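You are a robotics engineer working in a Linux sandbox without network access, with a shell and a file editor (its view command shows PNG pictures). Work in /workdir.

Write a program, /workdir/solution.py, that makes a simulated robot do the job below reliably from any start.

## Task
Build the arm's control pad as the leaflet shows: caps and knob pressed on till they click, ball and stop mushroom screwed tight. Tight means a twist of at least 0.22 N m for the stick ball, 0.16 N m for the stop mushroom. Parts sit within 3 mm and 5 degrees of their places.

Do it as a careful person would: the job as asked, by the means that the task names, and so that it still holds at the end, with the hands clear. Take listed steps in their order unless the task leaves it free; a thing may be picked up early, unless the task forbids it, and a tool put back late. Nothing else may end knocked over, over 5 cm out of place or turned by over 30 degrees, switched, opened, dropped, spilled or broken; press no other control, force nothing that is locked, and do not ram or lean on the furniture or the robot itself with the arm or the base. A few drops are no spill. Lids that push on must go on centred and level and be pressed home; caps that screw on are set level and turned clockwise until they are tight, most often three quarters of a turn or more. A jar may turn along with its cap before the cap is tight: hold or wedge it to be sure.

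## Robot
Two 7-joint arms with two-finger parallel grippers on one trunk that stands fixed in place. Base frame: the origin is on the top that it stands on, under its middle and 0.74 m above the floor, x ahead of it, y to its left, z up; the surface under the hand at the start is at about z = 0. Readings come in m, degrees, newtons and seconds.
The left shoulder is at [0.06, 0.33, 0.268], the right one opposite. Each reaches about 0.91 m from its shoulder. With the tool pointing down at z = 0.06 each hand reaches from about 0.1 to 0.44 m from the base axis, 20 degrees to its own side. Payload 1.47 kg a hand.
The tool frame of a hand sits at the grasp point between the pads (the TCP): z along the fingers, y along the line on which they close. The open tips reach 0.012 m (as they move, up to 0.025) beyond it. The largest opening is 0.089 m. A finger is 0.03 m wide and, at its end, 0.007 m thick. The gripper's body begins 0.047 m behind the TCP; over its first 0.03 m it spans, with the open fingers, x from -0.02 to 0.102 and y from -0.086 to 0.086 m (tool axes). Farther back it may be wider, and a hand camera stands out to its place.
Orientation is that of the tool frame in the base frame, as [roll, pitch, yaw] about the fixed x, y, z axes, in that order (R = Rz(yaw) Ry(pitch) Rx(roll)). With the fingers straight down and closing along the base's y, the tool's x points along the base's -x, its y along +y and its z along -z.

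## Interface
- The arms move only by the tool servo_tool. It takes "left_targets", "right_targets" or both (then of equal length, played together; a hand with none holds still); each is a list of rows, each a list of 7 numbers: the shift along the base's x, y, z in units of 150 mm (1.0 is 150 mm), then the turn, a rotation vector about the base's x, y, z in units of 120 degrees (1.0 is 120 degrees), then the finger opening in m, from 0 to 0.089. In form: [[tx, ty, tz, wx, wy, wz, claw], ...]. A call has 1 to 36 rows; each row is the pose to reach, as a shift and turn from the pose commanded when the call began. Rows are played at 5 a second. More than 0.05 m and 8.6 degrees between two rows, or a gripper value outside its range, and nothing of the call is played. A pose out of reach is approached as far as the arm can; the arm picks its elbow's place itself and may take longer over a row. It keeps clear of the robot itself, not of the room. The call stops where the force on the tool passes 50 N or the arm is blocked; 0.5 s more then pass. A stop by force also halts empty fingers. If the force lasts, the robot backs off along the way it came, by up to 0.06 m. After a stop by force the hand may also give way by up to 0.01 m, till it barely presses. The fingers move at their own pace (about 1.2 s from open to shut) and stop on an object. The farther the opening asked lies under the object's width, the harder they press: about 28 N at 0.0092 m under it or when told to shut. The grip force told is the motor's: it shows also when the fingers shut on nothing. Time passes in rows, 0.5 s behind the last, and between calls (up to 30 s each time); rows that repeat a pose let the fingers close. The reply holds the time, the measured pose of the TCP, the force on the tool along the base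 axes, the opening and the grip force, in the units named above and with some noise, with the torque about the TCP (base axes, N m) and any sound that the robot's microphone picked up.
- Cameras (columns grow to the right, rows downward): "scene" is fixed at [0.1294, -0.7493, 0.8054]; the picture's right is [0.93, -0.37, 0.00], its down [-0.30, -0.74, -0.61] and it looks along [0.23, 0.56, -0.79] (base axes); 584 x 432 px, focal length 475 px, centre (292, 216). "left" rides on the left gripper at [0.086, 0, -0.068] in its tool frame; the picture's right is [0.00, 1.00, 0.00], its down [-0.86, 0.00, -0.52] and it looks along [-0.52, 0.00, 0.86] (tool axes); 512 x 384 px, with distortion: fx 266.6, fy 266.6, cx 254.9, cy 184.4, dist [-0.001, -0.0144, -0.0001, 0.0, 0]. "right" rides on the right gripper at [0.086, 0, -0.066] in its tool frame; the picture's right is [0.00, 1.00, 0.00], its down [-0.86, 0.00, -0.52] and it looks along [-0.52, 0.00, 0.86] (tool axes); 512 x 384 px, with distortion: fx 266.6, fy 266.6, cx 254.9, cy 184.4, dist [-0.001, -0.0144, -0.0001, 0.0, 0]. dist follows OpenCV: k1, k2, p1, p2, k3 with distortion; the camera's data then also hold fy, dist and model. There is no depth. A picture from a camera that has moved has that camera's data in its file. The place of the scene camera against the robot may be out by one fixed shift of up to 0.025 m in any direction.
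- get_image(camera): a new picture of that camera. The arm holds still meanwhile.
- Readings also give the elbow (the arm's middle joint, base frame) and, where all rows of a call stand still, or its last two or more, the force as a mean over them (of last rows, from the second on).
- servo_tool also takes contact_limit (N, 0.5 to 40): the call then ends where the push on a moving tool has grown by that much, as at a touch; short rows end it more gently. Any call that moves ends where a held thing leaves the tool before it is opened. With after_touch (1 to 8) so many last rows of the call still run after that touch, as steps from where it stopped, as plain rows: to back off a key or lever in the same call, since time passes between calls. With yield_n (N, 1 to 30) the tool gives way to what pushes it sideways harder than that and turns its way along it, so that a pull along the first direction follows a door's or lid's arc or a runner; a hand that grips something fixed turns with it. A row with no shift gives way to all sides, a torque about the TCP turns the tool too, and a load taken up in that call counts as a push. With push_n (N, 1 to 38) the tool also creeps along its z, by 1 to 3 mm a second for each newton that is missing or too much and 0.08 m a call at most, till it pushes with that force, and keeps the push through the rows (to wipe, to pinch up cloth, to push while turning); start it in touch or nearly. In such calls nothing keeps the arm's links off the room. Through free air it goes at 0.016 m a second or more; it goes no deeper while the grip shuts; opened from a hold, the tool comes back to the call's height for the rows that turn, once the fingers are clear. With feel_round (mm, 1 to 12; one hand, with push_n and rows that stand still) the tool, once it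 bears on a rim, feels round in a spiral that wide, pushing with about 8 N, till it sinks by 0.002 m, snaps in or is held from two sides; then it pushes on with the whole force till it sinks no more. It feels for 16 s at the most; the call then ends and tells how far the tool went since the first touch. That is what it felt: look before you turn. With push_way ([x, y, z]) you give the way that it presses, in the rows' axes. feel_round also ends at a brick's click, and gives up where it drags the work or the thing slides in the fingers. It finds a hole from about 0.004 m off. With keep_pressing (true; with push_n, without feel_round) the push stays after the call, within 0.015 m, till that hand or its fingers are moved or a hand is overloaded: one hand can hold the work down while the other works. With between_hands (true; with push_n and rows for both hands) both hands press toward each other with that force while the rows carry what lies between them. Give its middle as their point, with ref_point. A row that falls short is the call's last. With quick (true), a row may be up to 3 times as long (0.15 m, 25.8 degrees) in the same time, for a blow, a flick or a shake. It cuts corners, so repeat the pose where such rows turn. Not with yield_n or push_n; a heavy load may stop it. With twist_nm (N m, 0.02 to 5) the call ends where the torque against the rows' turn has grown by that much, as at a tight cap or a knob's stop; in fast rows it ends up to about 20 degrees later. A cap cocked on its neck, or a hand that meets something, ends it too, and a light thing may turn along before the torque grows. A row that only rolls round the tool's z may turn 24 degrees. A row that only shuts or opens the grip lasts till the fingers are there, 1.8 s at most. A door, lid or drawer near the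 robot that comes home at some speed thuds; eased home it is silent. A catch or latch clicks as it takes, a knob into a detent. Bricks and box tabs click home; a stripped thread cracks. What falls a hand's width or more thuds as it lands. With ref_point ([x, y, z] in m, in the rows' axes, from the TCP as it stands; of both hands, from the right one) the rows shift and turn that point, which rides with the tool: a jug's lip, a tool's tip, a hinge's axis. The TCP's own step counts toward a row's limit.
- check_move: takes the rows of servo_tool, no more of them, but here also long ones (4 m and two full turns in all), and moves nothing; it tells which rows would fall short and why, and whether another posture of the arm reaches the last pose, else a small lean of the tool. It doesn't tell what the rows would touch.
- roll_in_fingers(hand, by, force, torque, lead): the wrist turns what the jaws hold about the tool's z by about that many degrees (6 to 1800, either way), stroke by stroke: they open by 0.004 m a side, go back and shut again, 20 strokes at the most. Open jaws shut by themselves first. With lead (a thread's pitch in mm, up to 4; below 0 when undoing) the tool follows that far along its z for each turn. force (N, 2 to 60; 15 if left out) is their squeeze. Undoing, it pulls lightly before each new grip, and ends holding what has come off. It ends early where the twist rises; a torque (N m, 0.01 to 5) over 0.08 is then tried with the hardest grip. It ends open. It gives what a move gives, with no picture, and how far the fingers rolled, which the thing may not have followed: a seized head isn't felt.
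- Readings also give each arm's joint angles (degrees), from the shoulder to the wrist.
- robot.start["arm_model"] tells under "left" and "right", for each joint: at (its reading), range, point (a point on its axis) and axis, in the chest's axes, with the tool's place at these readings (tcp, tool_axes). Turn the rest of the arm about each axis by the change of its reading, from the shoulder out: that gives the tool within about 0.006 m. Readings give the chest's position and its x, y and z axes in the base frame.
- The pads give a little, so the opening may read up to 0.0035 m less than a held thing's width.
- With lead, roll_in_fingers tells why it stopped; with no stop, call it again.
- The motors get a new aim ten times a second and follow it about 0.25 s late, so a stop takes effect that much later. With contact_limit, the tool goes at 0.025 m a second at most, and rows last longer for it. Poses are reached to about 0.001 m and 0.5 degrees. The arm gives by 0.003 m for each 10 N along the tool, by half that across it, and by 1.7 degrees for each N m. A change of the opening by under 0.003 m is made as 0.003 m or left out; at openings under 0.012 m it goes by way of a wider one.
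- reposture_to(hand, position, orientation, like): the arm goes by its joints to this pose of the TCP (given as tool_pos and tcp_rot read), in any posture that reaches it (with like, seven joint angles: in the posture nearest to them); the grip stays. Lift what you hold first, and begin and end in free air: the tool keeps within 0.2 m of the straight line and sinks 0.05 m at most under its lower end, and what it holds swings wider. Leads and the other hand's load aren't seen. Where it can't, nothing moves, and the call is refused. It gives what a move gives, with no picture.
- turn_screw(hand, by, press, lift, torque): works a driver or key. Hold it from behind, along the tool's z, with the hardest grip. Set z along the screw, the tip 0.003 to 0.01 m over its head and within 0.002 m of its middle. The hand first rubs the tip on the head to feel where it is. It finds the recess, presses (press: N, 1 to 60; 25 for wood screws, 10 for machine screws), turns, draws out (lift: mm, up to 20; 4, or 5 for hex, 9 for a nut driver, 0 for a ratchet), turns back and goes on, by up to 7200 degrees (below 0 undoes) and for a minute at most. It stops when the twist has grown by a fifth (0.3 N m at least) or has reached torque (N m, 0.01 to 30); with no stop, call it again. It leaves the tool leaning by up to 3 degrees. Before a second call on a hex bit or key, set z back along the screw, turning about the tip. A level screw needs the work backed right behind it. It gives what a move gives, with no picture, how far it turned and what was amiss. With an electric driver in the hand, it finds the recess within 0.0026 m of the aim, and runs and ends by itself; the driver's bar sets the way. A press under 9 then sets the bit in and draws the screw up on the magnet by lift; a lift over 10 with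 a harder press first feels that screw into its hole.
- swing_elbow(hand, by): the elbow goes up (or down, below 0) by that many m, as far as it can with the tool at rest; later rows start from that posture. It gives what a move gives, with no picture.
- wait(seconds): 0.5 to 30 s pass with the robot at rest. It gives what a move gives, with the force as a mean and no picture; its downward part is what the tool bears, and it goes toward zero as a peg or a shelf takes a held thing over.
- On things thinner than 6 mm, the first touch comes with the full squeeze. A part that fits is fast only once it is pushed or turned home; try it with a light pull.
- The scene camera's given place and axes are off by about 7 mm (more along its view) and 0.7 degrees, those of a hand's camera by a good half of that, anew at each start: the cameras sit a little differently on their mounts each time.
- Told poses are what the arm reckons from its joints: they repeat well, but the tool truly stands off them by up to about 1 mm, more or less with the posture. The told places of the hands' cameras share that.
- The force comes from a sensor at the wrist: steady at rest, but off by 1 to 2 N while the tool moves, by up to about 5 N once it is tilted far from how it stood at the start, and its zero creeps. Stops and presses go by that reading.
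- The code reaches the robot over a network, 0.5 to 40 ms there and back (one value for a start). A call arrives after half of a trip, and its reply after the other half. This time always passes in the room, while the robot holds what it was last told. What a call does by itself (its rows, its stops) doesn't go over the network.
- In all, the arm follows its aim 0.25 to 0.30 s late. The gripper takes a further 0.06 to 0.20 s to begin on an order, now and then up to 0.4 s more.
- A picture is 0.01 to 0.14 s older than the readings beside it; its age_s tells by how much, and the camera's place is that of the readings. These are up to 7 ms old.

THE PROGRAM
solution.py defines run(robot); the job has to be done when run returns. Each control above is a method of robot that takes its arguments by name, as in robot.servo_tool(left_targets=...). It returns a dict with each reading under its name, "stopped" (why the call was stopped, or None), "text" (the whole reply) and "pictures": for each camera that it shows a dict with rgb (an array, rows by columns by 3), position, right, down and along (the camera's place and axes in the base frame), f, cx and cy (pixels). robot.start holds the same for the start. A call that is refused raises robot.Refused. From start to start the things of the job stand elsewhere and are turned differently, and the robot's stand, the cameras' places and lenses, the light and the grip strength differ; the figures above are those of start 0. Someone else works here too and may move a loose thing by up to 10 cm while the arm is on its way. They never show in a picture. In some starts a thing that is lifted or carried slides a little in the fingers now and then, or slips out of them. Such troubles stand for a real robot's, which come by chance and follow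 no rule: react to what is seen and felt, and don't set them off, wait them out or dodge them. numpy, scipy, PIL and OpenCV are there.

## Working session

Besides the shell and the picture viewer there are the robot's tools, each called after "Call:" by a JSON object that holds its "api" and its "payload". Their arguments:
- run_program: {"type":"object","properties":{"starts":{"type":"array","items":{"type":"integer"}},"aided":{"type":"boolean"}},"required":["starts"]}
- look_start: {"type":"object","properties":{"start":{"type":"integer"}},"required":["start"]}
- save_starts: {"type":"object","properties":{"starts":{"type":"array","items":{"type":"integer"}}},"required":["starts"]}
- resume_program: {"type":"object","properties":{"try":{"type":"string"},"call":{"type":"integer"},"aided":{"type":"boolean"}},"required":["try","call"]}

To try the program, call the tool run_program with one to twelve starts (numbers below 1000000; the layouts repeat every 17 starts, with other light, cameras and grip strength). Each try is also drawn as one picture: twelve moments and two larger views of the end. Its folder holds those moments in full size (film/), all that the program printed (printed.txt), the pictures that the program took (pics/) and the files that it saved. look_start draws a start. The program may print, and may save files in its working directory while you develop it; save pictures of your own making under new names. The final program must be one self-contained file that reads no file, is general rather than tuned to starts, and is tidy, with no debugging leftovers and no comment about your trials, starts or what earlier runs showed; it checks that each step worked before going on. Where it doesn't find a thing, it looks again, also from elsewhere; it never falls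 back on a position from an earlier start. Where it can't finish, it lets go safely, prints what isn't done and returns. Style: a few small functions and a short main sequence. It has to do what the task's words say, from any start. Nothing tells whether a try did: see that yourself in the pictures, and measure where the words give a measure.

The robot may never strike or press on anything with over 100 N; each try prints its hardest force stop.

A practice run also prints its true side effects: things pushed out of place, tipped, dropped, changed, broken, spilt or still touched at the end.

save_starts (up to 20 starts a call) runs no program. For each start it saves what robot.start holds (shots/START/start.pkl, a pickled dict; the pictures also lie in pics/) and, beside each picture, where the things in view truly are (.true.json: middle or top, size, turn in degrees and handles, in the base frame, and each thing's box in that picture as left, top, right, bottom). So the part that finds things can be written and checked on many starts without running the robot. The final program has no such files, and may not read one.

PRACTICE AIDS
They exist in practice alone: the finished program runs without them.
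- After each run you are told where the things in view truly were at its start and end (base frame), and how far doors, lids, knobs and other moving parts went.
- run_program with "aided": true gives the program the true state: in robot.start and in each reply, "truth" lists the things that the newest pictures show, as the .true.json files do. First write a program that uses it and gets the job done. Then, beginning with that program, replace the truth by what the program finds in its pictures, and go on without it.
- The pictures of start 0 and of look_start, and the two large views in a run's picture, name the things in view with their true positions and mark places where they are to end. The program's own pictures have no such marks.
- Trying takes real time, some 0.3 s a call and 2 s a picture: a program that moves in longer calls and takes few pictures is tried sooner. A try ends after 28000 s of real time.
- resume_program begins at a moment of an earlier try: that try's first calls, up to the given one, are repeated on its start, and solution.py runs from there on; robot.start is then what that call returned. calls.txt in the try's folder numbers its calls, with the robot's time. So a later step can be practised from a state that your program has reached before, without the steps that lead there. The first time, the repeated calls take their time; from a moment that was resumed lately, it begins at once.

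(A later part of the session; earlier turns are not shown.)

```bash
cd /workdir; ls; ls runs | tail -30; wc -l src/*; cat build.sh; cat src/a_head.py src/a_kinds.py src/b_view.py src/c_labels.py
```

```text
build.sh
dev.py
devopt.py
e.py
lib0.py
lib1.py
pics
runs
sh.sh
shots
solution.py
src
start0
tmp
tr.sh
032_start0
032_start2
033_start103
033_start105
033_start106
033_start107
033_start109
033_start110
033_start111
033_start114
033_start115
033_start116
033_start118
033_start6
034_start6
035_start6
036_start115
036_start6
037_start204
037_start205
037_start206
037_start207
037_start208
037_start212
037_start214
037_start215
037_start216
037_start218
037_start219
037_start220
   70 src/a_head.py
   36 src/a_kinds.py
   65 src/b_view.py
   98 src/c_labels.py
  154 src/d_arm.py
  133 src/e_room.py
  221 src/f_parts.py
   88 src/g_find.py
  148 src/h_pick.py
  129 src/i_place.py
   62 src/z_main.py
 1204 total
#!/bin/bash
cd /workdir; cat src/*.py > solution.py; [ "$1" = final ] || cat dev.py devopt.py >> solution.py; python3 -m pyflakes solution.py 2>/dev/null; python3 -c "import solution"; wc -l solution.py
"""Builds the arm's control pad: rings, caps, knob, collar, mushroom, disc, sleeve and ball.

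Lengths are in millimetres and angles in degrees. Places on the console are given as (u, v):
u to the right and v away from a reader of its labels, from the middle of its top.
"""
from collections import namedtuple
from contextlib import suppress
from functools import lru_cache
from itertools import accumulate, cycle, pairwise, product

import cv2
import numpy as np
from scipy.ndimage import gaussian_filter1d
from scipy.optimize import least_squares
from scipy.spatial.distance import cdist
from scipy.spatial.transform import Rotation

UP = np.array([0.0, 0.0, 1.0])
WIDE, TRAVEL = 89.0, 140.0
BASES = {"left": np.array([60.0, 330.0]), "right": np.array([60.0, -330.0])}
ROBOT_PILLARS = [(0, 0, 48, 110), (45, 0, 32, 120), (-50, 0, 35, 130),
                 *((x + dx, y, radius, height) for x, y in BASES.values()
                   for dx, radius, height in ((0, 64, 14), (0, 48, 310), (-70, 28, 60)))]
MAST = np.array([*((-0.27 * (z - 120), 0, z, 26) for z in range(120, 721, 30)), (-120, 0, 800, 110)])

# The console: half its length and width, the height of its top, its posts and printed labels.
HALF, TOP = np.array([145.0, 80.0]), 36.0
POSTS = {"HOME": (0, 21), "SLOW": (50, 21), "GRIP": (0, -37), "DROP": (50, -37), "TURN": (100, -37),
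         "SPEED": (-62, 51), "STOP": (112, 35), "MOVE": (-85, -23)}
POST_ROOM = {"SPEED": (11, 61), "STOP": (24, 78), "MOVE": (21, 102)}
LABELS = {"HOME": (0, -3), "SLOW": (50, -3), "GRIP": (0, -61), "DROP": (50, -61), "TURN": (100, -61),
          "SPEED": (-62, 32), "MOVE": (-85, -55)}
LABEL_HALF = np.array([20.0, 5.5])
LETTER_WIDTHS = {"I": 3.06, "LT": 6.72, "EPSV": 7.34, "DHNRU": 7.94, "GO": 8.56, "M": 9.16, "W": 10.38}


class Trouble(Exception):
    """A step did not work and may be tried again."""


class Hopeless(Exception):
    """The job cannot be finished."""


def unit(angle):
    return np.array([np.cos(np.radians(angle)), np.sin(np.radians(angle))])


def bearing(vector):
    return np.degrees(np.arctan2(vector[1], vector[0]))


def turn_z(angle):
    return Rotation.from_euler("z", angle, degrees=True).as_matrix()


def grid(half, step):
    """Points (u, v, 0) of a rectangle round the origin, as rows by columns by 3."""
    u, v = np.meshgrid(*(np.arange(-round(h / step), round(h / step) + 1) * step for h in half))
    return np.dstack([u, v, 0 * u])


class Frame(namedtuple("Frame", "x y yaw")):
    """Where the console or the leaflet stands."""

    def to_base(self, points):
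        return np.asarray(points) @ turn_z(self.yaw).T + [self.x, self.y, 0]

    def from_base(self, points):
        return (np.asarray(points) - [self.x, self.y, 0]) @ turn_z(self.yaw)


class Kind(namedtuple("Kind", "name colour profile bore width tips rim seat home")):
    """A sort of part: its outside as (radius, height) corners and the radius of its through hole;
    its width and the height of the fingertips where it is gripped; and the height of its underside
    where it meets its post, where it rests by its weight and where it is home."""

    @property
    def radius(self):
        return max(radius for radius, _ in self.profile)

    @property
    def height(self):
        return self.profile[-1][1]


def cap(name, colour):
    return Kind(name + " cap", colour, ((10.6, 0), (14.7, 6.8), (14.7, 16.9), (12, 20)), (), 30, 9, 52, 47, 45)


WOOD, BLACK = (160, 122, 88), (44, 40, 37)
RING = Kind("ring", BLACK, ((16.8, 0.2), (17, 10.7), (15.7, 12)), ((12.5, 0.4), (12.3, 10.4)), 34, 2, 41.5, 36, 36)
CAPS = {"HOME": cap("white", (180, 178, 175)), "SLOW": cap("purple", (97, 46, 139)), "GRIP": cap("green", (37, 114, 31)),
        "DROP": cap("amber", (155, 104, 15)), "TURN": cap("blue", (29, 71, 128))}
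KNOB = Kind("knob", (180, 90, 35), ((11, 0.2), (11, 17.5), (8.6, 20)), (), 22, 5, 51, 42, 40)
COLLAR = Kind("collar", (171, 134, 25), ((23.6, 0.8), (23.7, 10.6), (22.6, 12.5)), ((11.5, 11.5), (11.5, 11.6)), 47, 2, 48, 36, 36)
MUSHROOM = Kind("mushroom", (133, 26, 19), ((11.4, 0), (19.9, 11.4), (20, 20.3), (16.5, 23.9), (9, 26), (0, 27)), (), 40, 12, 60, 53, 49.5)
DISC = Kind("dust disc", BLACK, ((20.8, 0), (21, 2.3), (10.2, 12)), (), 21, 3, 70, 36, 36)
SLEEVE = Kind("sleeve", WOOD, ((7.6, 20.5), (7, 22)), ((5.25, 20.3), (6, 21.8)), 15.5, 8, 70, 48, 48)
BALL = Kind("ball", (26, 101, 89), tuple((17.1 * np.cos(a), 15 + 17.1 * np.sin(a)) for a in np.linspace(-1.05, 1.57, 20)),
            (), 34.5, 7, 80, 72.5, 69)
STEPS = [*((RING, post) for post in CAPS), *((kind, post) for post, kind in CAPS.items()), (KNOB, "SPEED"),
         (COLLAR, "STOP"), (MUSHROOM, "STOP"), (DISC, "MOVE"), (SLEEVE, "MOVE"), (BALL, "MOVE")]
KINDS = list(dict.fromkeys(kind for kind, _ in STEPS))
COLOURS = list(dict.fromkeys(kind.colour for kind in KINDS))
THREADS = {MUSHROOM: (1.25, 0.16), BALL: (1.0, 0.22)}


# ---------------------------------------------------------------- pictures

class View:
    """A picture and the place of its camera. A hand's view also knows the tool's pose."""

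    def __init__(self, picture, tool=None, tool_axes=None, gap=None):
        self.rgb = picture["rgb"].astype(np.float32)
        self.focal = np.array([picture["f"], picture.get("fy", picture["f"])])
        self.centre = np.array([picture["cx"], picture["cy"]])
        self.dist = picture.get("dist", np.zeros(5))
        self.told_axes = Rotation.from_matrix(np.array([picture[k] for k in ("right", "down", "along")]).T).as_matrix()
        self.origin, self.axes = np.array(picture["position"]) * 1000, self.told_axes
        self.tool, self.tool_axes, self.gap = tool, tool_axes, gap

    def mounted(self, mount):
        """Places the camera by its mount: a shift from the tool and a small turn, in its own axes."""
        self.origin = self.tool + self.told_axes @ mount[:3]
        self.axes = self.told_axes @ Rotation.from_rotvec(mount[3:], degrees=True).as_matrix()
        return self

    def project(self, points):
        local = (np.asarray(points) - self.origin) @ self.axes
        depth = np.maximum(local[..., 2], 1e-3)
        x, y = local[..., 0] / depth, local[..., 1] / depth
        r2 = np.minimum(x * x + y * y, 2.5)
        k1, k2, p1, p2, k3 = self.dist
        gain = 1 + r2 * (k1 + r2 * (k2 + r2 * k3))
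        bent = np.stack([x * gain + p2 * r2 + 2 * x * (p1 * y + p2 * x), y * gain + p1 * r2 + 2 * y * (p1 * y + p2 * x)], -1)
        return bent * self.focal + self.centre

    def inside(self, pixels, margin=1):
        return ((pixels >= margin) & (pixels <= np.array(self.rgb.shape[1::-1]) - 1 - margin)).all(-1)

    def sample(self, pixels, image=None):
        pixels = np.clip(pixels, -1e4, 1e4).astype(np.float32)
        return cv2.remap(self.rgb if image is None else image, pixels[..., 0], pixels[..., 1], cv2.INTER_LINEAR)


def warmth(rgb):
    """High on the wooden table, near zero on grey things."""
    return (rgb[..., 0] - rgb[..., 2]) / (rgb.sum(-1) + 20)


def guess_consoles(view, step=5.0, count=4):
    """Likely places of the console in a wide view: a grey rectangle with table all round it."""
    middle = np.array([350.0, 0.0, TOP - 10])
    box = (np.abs(grid(HALF + 30, step)[..., :2]) <= HALF).all(-1)
    kernel = np.where(box, 1 / box.sum(), -1 / (~box).sum())
    found = []
    for yaw in range(-180, 1, 4):
        points = grid((520, 520), step) @ turn_z(yaw).T + middle
        pixels = view.project(points)
        seen, rgb = view.inside(pixels), view.sample(pixels)
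        warm = warmth(rgb)
        grey = np.clip(2 - 3 * warm / np.percentile(warm[seen], 70), 0, 1)
        score = cv2.filter2D(np.where(seen, grey, 0.5), -1, kernel) * (np.linalg.norm(points - middle, axis=-1) < 380)
        best = np.unravel_index(score.argmax(), score.shape)
        found.append((score[best], Frame(*points[best][:2], yaw)))
    frames = []
    for _, frame in sorted(found, reverse=True):
        if all(np.hypot(frame.x - f.x, frame.y - f.y) > 50 or abs(frame.yaw - f.yaw) > 15 for f in frames):
            frames.append(frame)
    return frames[:count]


# ---------------------------------------------------------------- reading the console's labels

@lru_cache(None)
def drawn(word, step):
    """The ink of a printed label, with step mm to the pixel and rows along v."""
    widths = [next(width for letters, width in LETTER_WIDTHS.items() if letter in letters) for letter in word]
    widths = np.array(widths) * min(1.0, 35.7 / sum(widths)) * 40
    sheet, left = np.zeros((450, 1610), np.float32), 805 - widths.sum() / 2
    for letter, width in zip(word, widths):
        glyph = cv2.putText(np.zeros((200, 200), np.uint8), letter, (40, 150), cv2.FONT_HERSHEY_SIMPLEX, 4, 1, 16)
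        x, y, w, h = cv2.boundingRect(glyph)
        inset = 0 if letter in "TVW" else 24
        first, last = round(left + inset), round(left + width - inset)
        sheet[71:379, first:last] = cv2.resize(glyph[y:y + h, x:x + w].astype(np.float32), (last - first, 308))
        left += width
    small = cv2.resize(sheet[::-1], grid(LABEL_HALF, step).shape[1::-1], interpolation=cv2.INTER_AREA)
    return cv2.GaussianBlur(small, (0, 0), 1.6)


def ink(view, frame, middle, half, step):
    """How much darker than its surroundings each point of a piece of the console's top looks."""
    pixels = view.project(frame.to_base(grid(half, step) + [*middle, TOP]))
    grey = view.sample(pixels).mean(-1) + 1
    size = int(5 / step) | 1
    paper = cv2.morphologyEx(cv2.GaussianBlur(grey, (0, 0), 0.5 / step), cv2.MORPH_CLOSE, np.ones((size, size)))
    return (1 - grey / cv2.blur(paper, (size, size))) * view.inside(pixels)


def summit(scores):
    """The highest score and its place from the middle, as columns and rows with fractions."""
    row, column = np.unravel_index(scores[1:-1, 1:-1].argmax(), np.array(scores.shape) - 2)
    near = scores[row:row + 3, column:column + 3]
    fraction = [np.clip((a - c) / min(2 * (a - 2 * b + c), -1e-6), -1, 1) for a, b, c in (near[1], near[:, 1])]
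    return near[1, 1], np.array([column, row]) + 1 + fraction - (np.array(scores.shape[::-1]) - 1) / 2


def read_labels(view, frame, slack=5.0, step=0.25):
    """Pairs of a label's place on the console and its pixel, for those seen near where they are due."""
    found = []
    for word, place in LABELS.items():
        if view.inside(view.project(frame.to_base(grid(LABEL_HALF, 5.0) + [*place, TOP]))).all():
            patch = ink(view, frame, place, LABEL_HALF + slack, step)
            score, shift = summit(cv2.matchTemplate(patch, drawn(word, step), cv2.TM_CCOEFF_NORMED))
            if score > 0.78:
                found.append(([*place, TOP], view.project(frame.to_base([*(place + shift * step), TOP]))))
    return found


def search_labels(view, frame, reach=130, turn=30):
    """The place near the given one where the pattern of all labels fits best."""
    pattern = np.zeros(grid(HALF, 1.0).shape[:2], np.float32)
    for word, place in LABELS.items():
        label = drawn(word, 1.0)
        column, row = np.round(place + HALF - LABEL_HALF).astype(int)
        pattern[row:row + label.shape[0], column:column + label.shape[1]] = label
    pattern -= cv2.GaussianBlur(pattern, (0, 0), 6)
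    found = []
    for change in np.arange(-turn, turn + 1, 1.5):
        turned = frame._replace(yaw=frame.yaw + change)
        patch = np.clip(ink(view, turned, (0, 0), HALF + reach, 1.0), 0, 0.4)
        score, shift = summit(cv2.matchTemplate(patch, pattern, cv2.TM_CCORR))
        found.append((score, Frame(*turned.to_base([*shift, 0])[:2], turned.yaw)))
    return max(found)[1]


def misfit(view, frame, labels):
    return np.ravel([view.project(frame.to_base(place)) - pixel for place, pixel in labels])


def locate_console(view, frame, least=2):
    """Where the labels put the console, or None if too few of them can be read."""
    labels = read_labels(view, frame)
    if len(labels) < least:
        frame = search_labels(view, frame)
        labels = read_labels(view, frame)
    if len(labels) < least:
        return None
    fit = least_squares(lambda x: np.r_[misfit(view, Frame(*x), labels), 0.2 * (x[2] - frame.yaw)], frame,
                        loss="soft_l1", f_scale=0.3)
    return Frame(*fit.x)


def fit_mount(views, frame, mount):
    """The camera's mount and the console's place that best explain the labels in views from all round."""
    def errors(x):
        parts = [misfit(view.mounted(x[3:]), Frame(*x[:3]), labels) for view, labels in sights]
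        return np.concatenate(parts + [0.02 * (x[3:] - mount)])

    x = np.r_[frame, mount]
    for slack in (12.0, 3.0):
        sights = [(view, read_labels(view.mounted(x[3:]), Frame(*x[:3]), slack)) for view in views]
        fit = least_squares(errors, x, loss="soft_l1", f_scale=0.4)
        x = fit.x
    if sum(len(labels) > 1 for _, labels in sights) < 0.7 * len(views) or np.median(np.abs(fit.fun)) > 0.5:
        raise Trouble("the views of the console do not agree")
    return Frame(*x[:3]), x[3:]
```

```bash
cd /workdir; cat src/d_arm.py src/e_room.py
```

```text
# ---------------------------------------------------------------- moving an arm

class Pose(namedtuple("Pose", "radius azimuth height roll lean")):
    """A tool pose as seen from the arm's base. At roll 0 the camera looks outward. At lean 0 the fingers
    point down; above 0 they point the way that the camera looks."""

    def cartesian(self, base, back=0.0):
        """The tool's point and axes, drawn back along the fingers by so much."""
        axes = Rotation.from_euler("ZY", [self.azimuth + self.roll, 180 - self.lean], degrees=True).as_matrix()
        return np.r_[base + self.radius * unit(self.azimuth), self.height] - back * axes[:, 2], axes


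def tip_reach(gap):
    """How far the fingertips stand out beyond the TCP at this opening."""
    return np.interp(gap, [0, 15, 30, 40, 48, 56, 70, 89], [24.5, 25.4, 25.2, 24.5, 23.5, 22.2, 18.9, 12.3])


class Chain:
    """The joints of an arm, from the shoulder to the wrist."""

    def __init__(self, start, side):
        model = start["arm_model"][side]
        self.rest, self.axes, self.limits = (np.array(model[key]) for key in ("at", "axis", "range"))
        self.points = (np.vstack([model["point"], model["tcp"]]) + start["chest position"]) * 1000
        self.tool_axes, self.sense = np.transpose(model["tool_axes"]), np.sign(self.axes[:, 2])

    def forward(self, joints):
        """At these angles: the points of the joints and, last, of the tool; the joints' axes; the tool's axes."""
        turns = Rotation.from_rotvec(self.axes * (joints - self.rest)[:, None], degrees=True).as_matrix()
        turns = np.array(list(accumulate(turns, np.matmul)))
        steps = np.einsum("kij,kj->ki", turns, np.diff(self.points, axis=0))
        return np.cumsum([self.points[0], *steps], axis=0), np.einsum("kij,kj->ki", turns, self.axes), turns[-1] @ self.tool_axes

    def solve(self, pose, swivel=0):
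        """The angles for a pose with the elbow up and swung aside by the swivel, or None."""
        def errors(joints):
            points, _, reached = self.forward(joints)
            return np.r_[points[-1] - point, 200 * (reached - axes).ravel(), joints[2] - swivel]

        point, axes = pose.cartesian(self.points[0, :2])
        guess = [self.sense[0] * pose.azimuth, -20, swivel, 130, 0, 70, self.sense[6] * (pose.roll - 180)]
        fit = least_squares(errors, guess, method="lm", x_scale=1.0, xtol=1e-4, max_nfev=200)
        allowed = (self.limits[:, 0] + 1 < fit.x) & (fit.x < self.limits[:, 1] - 1) & (abs(fit.x - guess) < 110)
        return fit.x if fit.cost < 0.1 and allowed.all() else None

    def links(self, joints):
        """Balls, as x, y, z and radius, that hold the upper arm and the forearm."""
        points, axes, _ = self.forward(joints)
        shoulder, upper, elbow, wrist = points[1:5]
        knuckle = wrist + (elbow - wrist) @ axes[4] * axes[4]
        middles = np.vstack([np.linspace(shoulder, upper, 5), elbow, np.linspace(knuckle, wrist, 6)])
        sides = np.linspace(50, 35, len(middles))[:, None] * axes[3]
        return np.c_[np.vstack([middles + sides, middles - sides]), np.full(2 * len(middles), 60)]


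class Arm:
    """One arm. It keeps the pose last commanded (aim, aim_axes) and the last readings."""

    def __init__(self, robot, side):
        self.robot, self.side, self.base = robot, side, BASES[side]
        self.chain, self.other = Chain(robot.start, side), None
        self.opening, self.held, self.clicked = WIDE, None, False
        self.note(robot.start)
        self.sync()
        first = View(robot.start["pictures"][side])
        self.mount = np.r_[(first.origin - self.at) @ first.axes, 0, 0, 0]

    def note(self, reply):
        def reading(name):
            return np.array(reply[f"{self.side}_{name}"], float)

        self.at = reading("tool_pos") * 1000
        self.axes = Rotation.from_euler("xyz", reading("tcp_rot"), degrees=True).as_matrix()
        self.force, self.torque = reading("wrist_force"), reading("ft_torque")
        self.gap, self.squeeze = reading("finger_gap") * 1000, reading("finger_force")
        self.joints, self.stopped = reading("joint angles"), reply["stopped"]
        self.clicked |= "snap" in reply["text"] or "click" in reply["text"]

    def sync(self):
        """Counts further moves from where the tool reads."""
        self.aim, self.aim_axes = self.at, self.axes

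    def pose_at(self, point, roll, lean=0.0):
        outward = point[:2] - self.base
        return Pose(np.linalg.norm(outward), bearing(outward), point[2], roll, lean)

    def pose(self):
        roll = bearing(self.aim_axes[:, 1]) - 90 - bearing(self.aim[:2] - self.base)
        by_wrist = 180 + self.chain.sense[6] * self.joints[6]
        lean = bearing(-self.aim_axes[2, ::-2])
        return self.pose_at(self.aim, by_wrist + (roll - by_wrist + 180) % 360 - 180, lean)

    def rows(self, path):
        rows, last = [], np.zeros(3)
        for point, axes in path:
            turn = Rotation.from_matrix(axes @ self.aim_axes.T).as_rotvec(degrees=True)
            if np.linalg.norm(turn - last) > 180:
                turn *= 1 - 360 / max(np.linalg.norm(turn), 1)
            rows.append([*(point - self.aim) / 150, *turn / 120, self.opening / 1000])
            last = turn
        return {f"{self.side}_targets": rows}

    def check_held(self):
        if self.held and self.gap < self.held.gap - 5:
            raise Trouble(f"the {self.held.kind.name} is no longer in the fingers")

    def play(self, path, **options):
        """Plays (point, axes) rows. Tells whether the tool got to the last of them."""
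        path = path if options else path + path[-1:]
        for first in range(0, len(path), 36):
            rows = path[first:first + 36]
            self.note(self.robot.servo_tool(**self.rows(rows), **options))
            self.aim, self.aim_axes = np.array(rows[-1][0], float), rows[-1][1]
            self.check_held()
            turned = Rotation.from_matrix(self.axes @ self.aim_axes.T).magnitude() > 0.05
            if self.stopped or turned or "push_n" in options or np.linalg.norm(self.at - self.aim) > 12:
                self.sync()
                return False
        return True

    def line(self, point, axes=None, step=45.0):
        turn = Rotation.from_matrix((self.aim_axes if axes is None else axes) @ self.aim_axes.T).as_rotvec()
        count = int(max(np.linalg.norm(point - self.aim) / step, np.degrees(np.linalg.norm(turn)) / 8)) + 1
        return [(self.aim + (point - self.aim) * share, Rotation.from_rotvec(turn * share).as_matrix() @ self.aim_axes)
                for share in np.arange(1, count + 1) / count]

    def move(self, point, axes=None, step=45.0, **options):
        return self.play(self.line(point, axes, step), **options)

    def shift(self, way, step=45.0, **options):
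        return self.move(self.aim + way, step=step, **options)

    def hold(self, rows=1, **options):
        return self.play([(self.aim, self.aim_axes)] * rows, **options)

    def grip(self, opening):
        self.opening = float(np.clip(opening, 0, WIDE))
        self.hold()

    def swing(self, joints, point, axes):
        """Goes by the joints to a pose of the tool."""
        angles = Rotation.from_matrix(axes).as_euler("xyz", degrees=True)
        self.note(self.robot.reposture_to(hand=self.side, position=list(point / 1000), orientation=list(angles), like=list(joints)))
        self.sync()
        self.check_held()
        if self.stopped:
            raise Trouble(f"the {self.side} arm was stopped on its way ({self.stopped})")

    def look(self):
        self.sync()
        picture = self.robot.get_image(camera=self.side)["pictures"][self.side]
        return View(picture, self.at, self.axes, self.gap).mounted(self.mount)


# ---------------------------------------------------------------- keeping clear

def finger_points(opening):
    """Corners of both fingers, in the tool's axes."""
    corners = ((0, 0), (0, 7), (18, 11), (32, 11), (45, 17), (58, 28), (70, 42), (70, 0))
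    return np.array([(x, side * (opening / 2 + out), tip_reach(opening) - back)
                     for x in (-15, 0, 15) for side in (-1, 1) for back, out in corners])


@lru_cache(None)
def hand_points(opening):
    """Points on the outside of the fingers, the gripper and its camera, in the tool's axes."""
    camera = [(x, y, z) for x in (60, 80, 102) for y in (-24, 0, 24) for z in (-47, -90)]
    body = [(*unit(angle) * radii, z) for angle in range(0, 360, 20)
            for z, radii in ((-47, (20, 50)), (-77, (38, 80)), (-120, (70, 60)), (-200, (70, 50)), (-290, (50, 50)))]
    return np.vstack([finger_points(opening), camera, body])


def swept(path, opening):
    return np.vstack([point + hand_points(opening) @ axes.T for point, axes in path])


def distance(points, pillars):
    """The least distance of the points from upright cylinders."""
    x, y, radius, height = np.transpose(pillars)
    return np.maximum(np.hypot(points[:, :1] - x, points[:, 1:2] - y) - radius, points[:, 2:] - height).min()


def spacing(points, balls):
    """The least distance of the points from balls."""
    return (cdist(points, balls[:, :3]) - balls[:, 3]).min()


class Bench:
    """What is known of the table: where the console and the leaflet stand and where the loose parts lie."""

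    def __init__(self, frame):
        self.frame, self.parts, self.unseen, self.blocked = frame, [], [], []
        self.leaflet = Frame(*frame.to_base([0, 180, 0])[:2], frame.yaw)

    def near_base(self):
        return min(BASES.values(), key=lambda base: np.linalg.norm(base - self.frame[:2]))

    def spots(self, room):
        """Points on the table round the console, nearest first, that have this much room."""
        points = self.frame.to_base(grid((480, 330), 30.0).reshape(-1, 3))
        free = [point for point in points if min(self.clearance(point), distance(point[None], ROBOT_PILLARS)) >= room]
        return sorted(free, key=lambda point: np.linalg.norm(point[:2] - self.frame[:2]))

    def doubt(self, place):
        """Marks the table round a place as the next to be looked at."""
        near = [spot for spot in self.spots(15) if np.linalg.norm(spot[:2] - place) < 130]
        self.unseen = sorted(near, key=lambda spot: np.linalg.norm(spot[:2] - place)) + self.unseen

    def forget(self, part):
        self.parts = [other for other in self.parts if np.linalg.norm(other.place - part.place) > 12]

    def posts(self):
        """The posts with all that goes on them, as x, y, radius and height."""
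        return [(*self.frame.to_base([*place, 0])[:2], *POST_ROOM.get(name, (17, 66))) for name, place in POSTS.items()]

    def clearance(self, points, but=None):
        """How far the points stay from all that stands on the table, and from the walls."""
        points = np.reshape(points, (-1, 3))
        u, v, z = self.frame.from_base(points).T
        console = np.max([abs(u) - HALF[0], abs(v) - HALF[1], z - TOP], axis=0)
        along, behind, _ = self.leaflet.from_base(points).T
        leaflet = np.max([abs(along) - 235, 0.59 * z - 0.81 * (behind + 4), z - 270], axis=0)
        shelf = np.max([u + 150, 310 - v, 380 - z], axis=0)
        loose = [(*part.place, part.kind.radius, part.kind.height) for part in self.parts
                 if but is None or np.linalg.norm(part.place - but) > 12]
        return min(console.min(), leaflet.min(), shelf.min(), 385 - v.max(), distance(points, self.posts() + loose))


def room(arm, bench, postures):
    """How far the arm stays from the room and from the rest of the robot in these postures."""
    hand = swept([(points[-1], axes) for points, _, axes in map(arm.chain.forward, postures)], round(arm.gap))
    links = np.vstack([arm.chain.links(joints) for joints in postures])
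    other_hand = [(*arm.other.at - back * arm.other.axes[:, 2], 100) for back in (60, 140, 220)]
    balls = np.vstack([MAST, arm.other.chain.links(arm.other.joints), other_hand])
    return min(bench.clearance(hand), distance(hand, ROBOT_PILLARS), spacing(hand, balls),
               min(bench.clearance(links[:, :3]), spacing(links[:, :3], balls)) - links[0, 3])


def between(stops, step):
    """The postures from the first stop through the others, with no joint turning by more than the step."""
    weights = np.array([1, 1, 1, 1, 1, 1, 0.25])
    legs = [np.linspace(last, first, int(max(abs(last - first) * weights) / step) + 1, endpoint=False)[::-1]
            for first, last in pairwise(stops) if max(abs(last - first)) > 0.01]
    return np.vstack(legs or stops[-1:])


def postures(arm, goal, *further):
    """Joint angles for the goal from which the further poses are in reach, the plainest first."""
    for swivel in (0, 30, -30, 55, -55):
        if all(arm.chain.solve(pose, swivel) is not None for pose in (*further, goal)):
            yield arm.chain.solve(goal, swivel)


def route(arm, bench, goal, posture):
    """Postures at which to stop on a clear way to the goal, or None."""
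    start, at_goal = arm.pose(), room(arm, bench, [posture])
    least = min(12, room(arm, bench, [arm.joints]) - 2, at_goal - 2)
    for radius, height in product((None, 300, 200), (0, 230, 330, 420)) if at_goal > 3 else ():
        ends = [pose._replace(height=max(pose.height, height)) for pose in (start, goal)]
        tucked = [Pose(radius, pose.azimuth, max(height, TRAVEL), 180, 0) for pose in ends if radius]
        vias = [arm.chain.solve(pose) for pose in (ends[0], *tucked, ends[1]) if pose not in (start, goal)]
        stops = [arm.joints, *(joints for joints in vias if joints is not None), posture]
        if room(arm, bench, between(stops, 3)) >= least:
            return between(stops, 55)
    return None


def travel(arm, bench, goal, *further):
    """Goes to the goal if there is a way, and tells whether there is."""
    for posture in postures(arm, goal, *further):
        if (stops := route(arm, bench, goal, posture)) is not None:
            with suppress(arm.robot.Refused):
                for joints in stops[:-1]:
                    points, _, axes = arm.chain.forward(joints)
                    arm.swing(joints, points[-1], axes)
                arm.swing(posture, *goal.cartesian(arm.base))
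                return True
    return False


def park(arm, bench):
    """Takes the hand high up, out of the other arm's way."""
    ahead = bearing(bench.frame[:2] - arm.base)
    if arm.at[2] < 700 and not any(travel(arm, bench, Pose(330, ahead + turn, 900, 180, -100)) for turn in (0, -30, 30)):
        raise Trouble(f"the {arm.side} arm cannot make way")
```

```bash
cd /workdir; cat src/f_parts.py src/g_find.py
```

```text
# ---------------------------------------------------------------- seeing parts

Part = namedtuple("Part", "kind place score")
AROUND = unit(np.arange(0, 360, 2.0)).T
WAYS = AROUND[::3]
WARM = [KNOB.colour, COLLAR.colour, CAPS["DROP"].colour]
PALE_TOPS = {SLEEVE: ((3.5, 6.3, 7, 9), (-1, 1, 1, 0)), CAPS["HOME"]: ((12.5, 15.5), (1, 0))}


def tint(rgb):
    """Red against green, green against blue, and some brightness. Its differences don't depend on the light."""
    return np.log(np.asarray(rgb, np.float32) + 12) @ np.float32([[1, 0, 0.12], [-1, 1, 0.12], [0, -1, 0.12]])


def cover(view, *bodies):
    """A mask of the pixels taken up by convex bodies, each given by points."""
    mask = np.zeros(view.rgb.shape[:2], np.float32)
    for points in bodies:
        pixels = view.project(points[(points - view.origin) @ view.axes[:, 2] > 15])
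        if len(pixels):
            cv2.fillConvexPoly(mask, cv2.convexHull(np.round(pixels).astype(np.int32)), 1)
    return cv2.dilate(mask, np.ones((5, 5)))


def own_fingers(view):
    points = finger_points(view.gap)
    return cover(view, *(view.tool + points[points[:, 1] * side > 0] @ view.tool_axes.T for side in (-1, 1)))


def circle(radius, height):
    return np.c_[radius * AROUND, np.full(len(AROUND), height)]


def outline(view, kind, foot, axes):
    """Points of a part, in its own axes, that lie on its outline, and the ways out of the part there, in pixels."""
    def extremes(points):
        pixels = view.project(foot + points @ axes.T)
        best = (pixels @ WAYS.T).argmax(0)
        return points[best], pixels[best]

    points, normals = [extremes(np.vstack([circle(*corner) for corner in kind.profile]))[0]], [WAYS]
    if kind.bore:
        ends = [extremes(circle(*corner)) for corner in kind.bore]
        for (rim, pixels), (_, other) in (ends, ends[::-1]):
            shown = (pixels @ WAYS.T <= (other * WAYS).sum(1)).all(1)
            points.append(rim[shown])
            normals.append(-WAYS[shown])
    return np.vstack(points), np.vstack(normals)


def edges(view, pixels, normals, reach):
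    """Steps along each normal, and how sharply the colour changes at each of them. Hue counts more than shade."""
    steps = np.arange(-reach - 2, reach + 2.1, 0.5)
    strip = view.sample(pixels[:, None] + steps[:, None] * normals[:, None])
    change = gaussian_filter1d(1.6 * strip - strip.mean(-1, keepdims=True), 1.5, axis=1, order=1)
    return steps[4:-4], np.linalg.norm(change, axis=-1)[:, 4:-4]


def fit_part(view, kind, foot, axes, hidden, slack, spread):
    """Fits a part's outline to the picture, starting up to slack pixels off. Spread tells how freely it may
    shift along its own axes and tip about its y. Gives its foot, its axes and the share of the outline found."""
    def posed(x):
        return foot + axes @ x[:3], axes @ Rotation.from_euler("y", x[3], degrees=True).as_matrix()

    def drawn_at(x):
        moved, turned = posed(x)
        return view.project(moved + points @ turned.T)

    def errors(x):
        off = ((drawn_at(x) - pixels) * normals).sum(1) + x[4] - offsets
        return np.r_[off * weights, x / [*spread, 0.25] * 0.4]

    x, fit = np.zeros(5), None
    for reach in (slack, 2, 2):
        points, normals = outline(view, kind, *posed(x))
        pixels = drawn_at(x)
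        shown = view.inside(pixels, 3) & (view.sample(pixels[None], hidden)[0] < 0.5)
        if shown.mean() < 0.25:
            return foot, axes, 0.0
        points, normals, pixels = points[shown], normals[shown], pixels[shown]
        steps, sharp = edges(view, pixels, normals, reach)
        rows = np.arange(len(pixels))
        if fit is None:
            shifts = grid((reach, reach), 0.5)[..., :2].reshape(-1, 2)
            shifts = shifts[np.linalg.norm(shifts, axis=1) <= reach]
            shift = shifts[np.sqrt(sharp)[rows, np.round(2 * (shifts @ normals.T + reach)).astype(int)].sum(1).argmax()]
            offsets, weights = normals @ shift, np.ones(len(pixels))
        else:
            best = sharp[:, 1:-1].argmax(1) + 1
            before, peak, after = (sharp[rows, best + k] for k in (-1, 0, 1))
            offsets = steps[best] + np.clip((before - after) / np.minimum(4 * (before - 2 * peak + after), -1e-6), -0.5, 0.5)
            weights = np.minimum(peak / (np.median(peak) + 1e-6), 1)
        fit = least_squares(errors, x, loss="soft_l1", f_scale=0.25, xtol=1e-3)
        x = fit.x
    return *posed(x), np.mean((np.abs(fit.fun[:-5]) < 0.6 * weights) & (peak > 2))


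def hidden_table(view, bench):
    """A mask of what hides the table: the fingers, the robot's feet, the console with its posts, and the leaflet."""
    console = [bench.frame.to_base(grid(HALF, 5.0).reshape(-1, 3) + [0, 0, z]) for z in (0, TOP)]
    leaflet = bench.leaflet.to_base([(u, 0.73 * z, z) for u in range(-210, 211, 20) for z in range(0, 271, 15)])
    pillars = [np.vstack([circle(radius, z) for z in np.linspace(0 if height < TOP else TOP, height, 5)]) + [x, y, 0]
               for x, y, radius, height in [*bench.posts(), *ROBOT_PILLARS]]
    mast = np.vstack([circle(radius, z) + [x, y, 0] for x, y, z, radius in MAST[:-1]])
    beyond = 1 - cover(view, bench.frame.to_base(grid((560, 360), 20.0).reshape(-1, 3)))
    return np.max([beyond, own_fingers(view), cover(view, np.vstack(console), leaflet, mast, *pillars)], axis=0)


def sort_colours(view, table):
    """For each pixel the nearest of the parts' colours, judged against the table round it."""
    plain = np.where(table[..., None], view.rgb, np.median(view.rgb[table], axis=0)).astype(np.uint8)
    light = cv2.resize(cv2.medianBlur(plain[::4, ::4].copy(), 31), plain.shape[1::-1])
    seen = tint(cv2.GaussianBlur(view.rgb, (0, 0), 0.7) * WOOD / (light + 1.0))
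    shades = tint([np.multiply(colour, shade) + glare for colour in COLOURS for shade, glare in looks(colour)])
    return ((shades ** 2).sum(1) - 2 * seen @ shades.T).argmin(-1) // 4


def looks(colour):
    """How much of a colour, and how much white with it, may be seen in shade and in glare."""
    if colour == WOOD:
        return (0.62, 0), (0.8, 0), (1, 0), (1.2, 0)
    return ((0.8, 0), (0.9, 0), (1, 0), (1.2, 0)) if min(colour) > 100 else ((0.55, 0), (1, 0), (1.15, -10), (1, 40))


def on_plane(view, pixel, height):
    """The point on the table under where a pixel's ray crosses this height."""
    bent = np.reshape((pixel - view.centre) / view.focal, (1, 1, 2))
    ray = view.axes @ [*cv2.undistortPoints(bent, np.eye(3), np.array(view.dist, float)).ravel(), 1]
    return (view.origin + ray * (height - view.origin[2]) / min(ray[2], -1e-3)) * [1, 1, 0]


def coloured_patches(view, kind, mask):
    """Where parts of this kind would stand to make the patches of a mask."""
    for contour in cv2.findContours(np.uint8(mask), cv2.RETR_EXTERNAL, cv2.CHAIN_APPROX_SIMPLE)[0]:
        patch = cv2.moments(cv2.convexHull(contour))
        if patch["m00"] > 60:
            foot = on_plane(view, np.array([patch["m10"], patch["m01"]]) / patch["m00"], kind.height / 2)
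            rim = view.project(foot + outline(view, kind, foot, np.eye(3))[0][:len(WAYS)])
            if 0.5 < patch["m00"] / (cv2.contourArea(np.float32(rim)) + 1) < 1.7:
                yield foot


def pale_tops(view):
    """Where the white cap and the sleeve may stand, each with a score. Their sides look like the table, so only their tops tell."""
    points = grid((320, 320), 1.0) + [*view.origin[:2], 20.5]
    pixels, found = view.project(points), {}
    pale = view.sample(pixels) @ np.float32([-0.3, 0.3, 1])
    for kind, (radii, shades) in PALE_TOPS.items():
        pattern = np.float32(np.interp(np.linalg.norm(grid([radii[-1] + 2] * 2, 1.0), axis=-1), radii, shades))
        score, strength = (cv2.matchTemplate(np.pad(pale, len(pattern) // 2), pattern, method)
                           for method in (cv2.TM_CCOEFF_NORMED, cv2.TM_CCOEFF))
        peaks = (score == cv2.dilate(score, np.ones((17, 17)))) & (score > 0.55) & (strength > 8 * pattern.std() * pattern.size)
        found[kind] = list(zip(points[peaks] * [1, 1, 0], score[peaks]))
    return found


def judge(view, kind, foot, colours, hidden, pale_score=0):
    """The part that best fits the picture near this foot, with a score for its outline and its colour."""
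    def share_of(classes, pixels):
        return view.sample(pixels[None], np.float32(np.isin(colours, [COLOURS.index(colour) for colour in classes])))

    scale = view.focal[0] / np.linalg.norm(foot - view.origin)
    foot, _, share = fit_part(view, kind, foot, np.eye(3), hidden, round(scale * (1 if pale_score else 4)) + 1, (20, 20, 0.5, 0.01))
    middle = np.mean(kind.profile, axis=0)[1]
    place = on_plane(view, view.project(foot + middle * UP), middle)[:2]
    if kind is SLEEVE:
        return Part(kind, place, pale_score * (share_of([WOOD], view.project(foot + circle(14, kind.height))).mean() > 0.6))
    points, normals = outline(view, kind, foot, np.eye(3))
    inner, outer = (share_of(alike(kind), view.project(foot + points) + off * scale * normals) for off in (-2, 4))
    tops = [colour for colour in alike(kind) if (colour == KNOB.colour) == (kind is KNOB)]
    top = share_of(tops, view.project(foot + circle(0.8 * kind.radius, min(kind.height - 2, 20)))).mean()
    return Part(kind, place, np.sqrt(share * (pale_score or np.mean(inner * (1 - outer)))) * (top > (0.8 if pale_score else 0.25)))


def alike(kind):
    """The colours into which a part of this kind may be sorted."""
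    return WARM if kind.colour in WARM else [kind.colour]


def see_kind(view, kind, colours, tops, hidden, due):
    """The parts of one kind in a view. One that is due at a place is also seen against the things behind it."""
    mask = np.isin(colours, [COLOURS.index(colour) for colour in alike(kind)])
    spots = tops.get(kind, ((foot, 0) for foot in coloured_patches(view, kind, mask > hidden)))
    for foot, pale_score in spots:
        if due and due.kind is kind and np.linalg.norm(foot[:2] - due.place) < 8:
            yield judge(view, kind, foot, colours, own_fingers(view), pale_score)
        elif np.linalg.norm(foot - view.origin) < 480 and in_sight(view, kind, foot, hidden):
            yield judge(view, kind, foot, colours, hidden, pale_score)
    if due and due.kind is kind and kind not in tops:
        yield judge(view, kind, np.r_[due.place, 0], colours, own_fingers(view))


def in_sight(view, kind, foot, hidden):
    pixels = view.project(foot + circle(kind.radius, kind.height))
    return view.inside(pixels, 3).all() and view.sample(pixels[None], hidden).mean() < 0.1


def see_parts(view, bench, due=None):
    """The parts that stand on the table in this view. The bench remembers them, and where the view has looked."""
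    hidden = hidden_table(view, bench)
    if hidden.mean() > 0.995:
        return []
    colours, tops = sort_colours(view, hidden < 0.5), pale_tops(view)
    seen = distinct(part for kind in KINDS for part in see_kind(view, kind, colours, tops, hidden, due)
                    if part.score > 0.5 and distance(np.array([[*part.place, -50]]), ROBOT_PILLARS) > 8)
    bench.parts = distinct([part._replace(score=part.score * 200 / np.linalg.norm([*part.place, 0] - view.origin)) for part in seen]
                           + [part._replace(score=0.9 * part.score) for part in bench.parts])
    bench.unseen = [spot for spot in bench.unseen
                    if np.linalg.norm(spot - view.origin) > 380 or not in_sight(view, MUSHROOM, spot, hidden)]
    return seen


def distinct(parts):
    """The best of the parts that would overlap."""
    kept = []
    for part in sorted(parts, key=lambda part: -part.score * (0.6 if part.kind is SLEEVE else 1)):
        if all(np.linalg.norm(part.place - other.place) > 0.9 * (part.kind.radius + other.kind.radius) for other in kept):
            kept.append(part)
    return kept


# ---------------------------------------------------------------- finding the console

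def viewing(arm, target, height, roll):
    """The pose at this height and roll in which the camera has the target before the fingers."""
    heading = bearing(target[:2] - arm.base) + roll
    point = np.r_[target[:2] + unit(heading) * (86 - 0.4 * (height + 68 - target[2])), height]
    return arm.pose_at(point, roll)


def find_console(robot, arms):
    """The arm nearer to the console, and the bench with the console's rough place."""
    for roll in (180, 110, 250):
        for guess in guess_consoles(View(robot.get_image(camera="scene")["pictures"]["scene"])):
            bench = Bench(guess)
            arm = next(arm for arm in arms if arm.base is bench.near_base())
            with suppress(Trouble):
                park(arm.other, bench)
                if travel(arm, bench, viewing(arm, guess.to_base([0, 0, TOP]), 260, roll)):
                    bench.frame = locate_console(arm.look(), guess, least=3)
                    if bench.frame:
                        return arm, bench
    raise Hopeless("the console is not in sight")


def find_leaflet(views, frame, step=2.0):
    """The middle of the leaflet's foot: a straight edge behind the console at which the wood ends."""
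    kernel = -np.sign(grid((212, 10), step)[..., 1])
    masks, found = [1 - own_fingers(view) for view in views], []
    for yaw in frame.yaw + np.arange(-12, 12.1, 1.0):
        points = Frame(*frame.to_base([0, 205, 0])[:2], yaw).to_base(grid((330, 70), step))
        total, count = np.zeros((2, *points.shape[:2]))
        for view, mask in zip(views, masks):
            pixels = view.project(points)
            seen = view.inside(pixels) * view.sample(pixels, mask)
            total, count = total + seen * warmth(view.sample(pixels)), count + seen
        warm = (total + 0.01 * total.sum() / count.sum()) / (count + 0.01)
        warm = np.clip(warm, *np.percentile(warm, [20, 75]))
        score, shift = summit(cv2.matchTemplate(np.float32(warm), np.float32(kernel), cv2.TM_CCORR))
        found.append((score, Frame(*Frame(*points.mean((0, 1))[:2], yaw).to_base([*shift * step, 0])[:2], yaw)))
    return max(found)[1]


def calibrate(arm, bench):
    """Looks at the console from all round to learn how the hand's camera really sits."""
    views = []
    for roll, heights in zip((45, 135, 225, 315), cycle([(220, 130), (130, 220)])):
        for height in heights:
            if travel(arm, bench, viewing(arm, bench.frame.to_base([0, -15, TOP]), height, roll)):
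                views.append(arm.look())
    bench.frame, arm.mount = fit_mount(views, bench.frame, arm.mount)
    bench.leaflet = find_leaflet([view.mounted(arm.mount) for view in views], bench.frame)
    bench.unseen = bench.spots(15)
    for view in views:
        see_parts(view, bench)


def survey(robot, arms):
    """The arm that works on the console, and the bench with all that it has seen."""
    for _ in range(4):
        arm, bench = find_console(robot, arms)
        with suppress(Trouble):
            calibrate(arm, bench)
            return arm, bench
    raise Hopeless("the console's place cannot be measured")


def search(main, bench, kind):
    """A part of this kind that was seen, looking where no picture has shown the table yet if there is none."""
    for arm in (main, main.other) * 2:
        tried = []
        while not (parts := [part for part in bench.parts if part.kind is kind]):
            spots = [spot for spot in bench.unseen if np.linalg.norm(spot[:2] - arm.base) < 700
                     and all(np.linalg.norm(spot - done) > 80 for done in tried)]
            if not spots:
                break
            tried.append(spots[0])
            park(arm.other, bench)
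            arm.grip(WIDE)
            goals = (viewing(arm, spots[0], 220, roll) for roll in (180, 100, 260))
            if any(travel(arm, bench, goal._replace(radius=np.clip(goal.radius, 195, 620))) for goal in goals):
                see_parts(arm.look(), bench)
        if parts:
            return parts[0]
        if arm is not main:
            bench.unseen = bench.spots(15)
    raise Hopeless(f"no {kind.name} is in sight")
```

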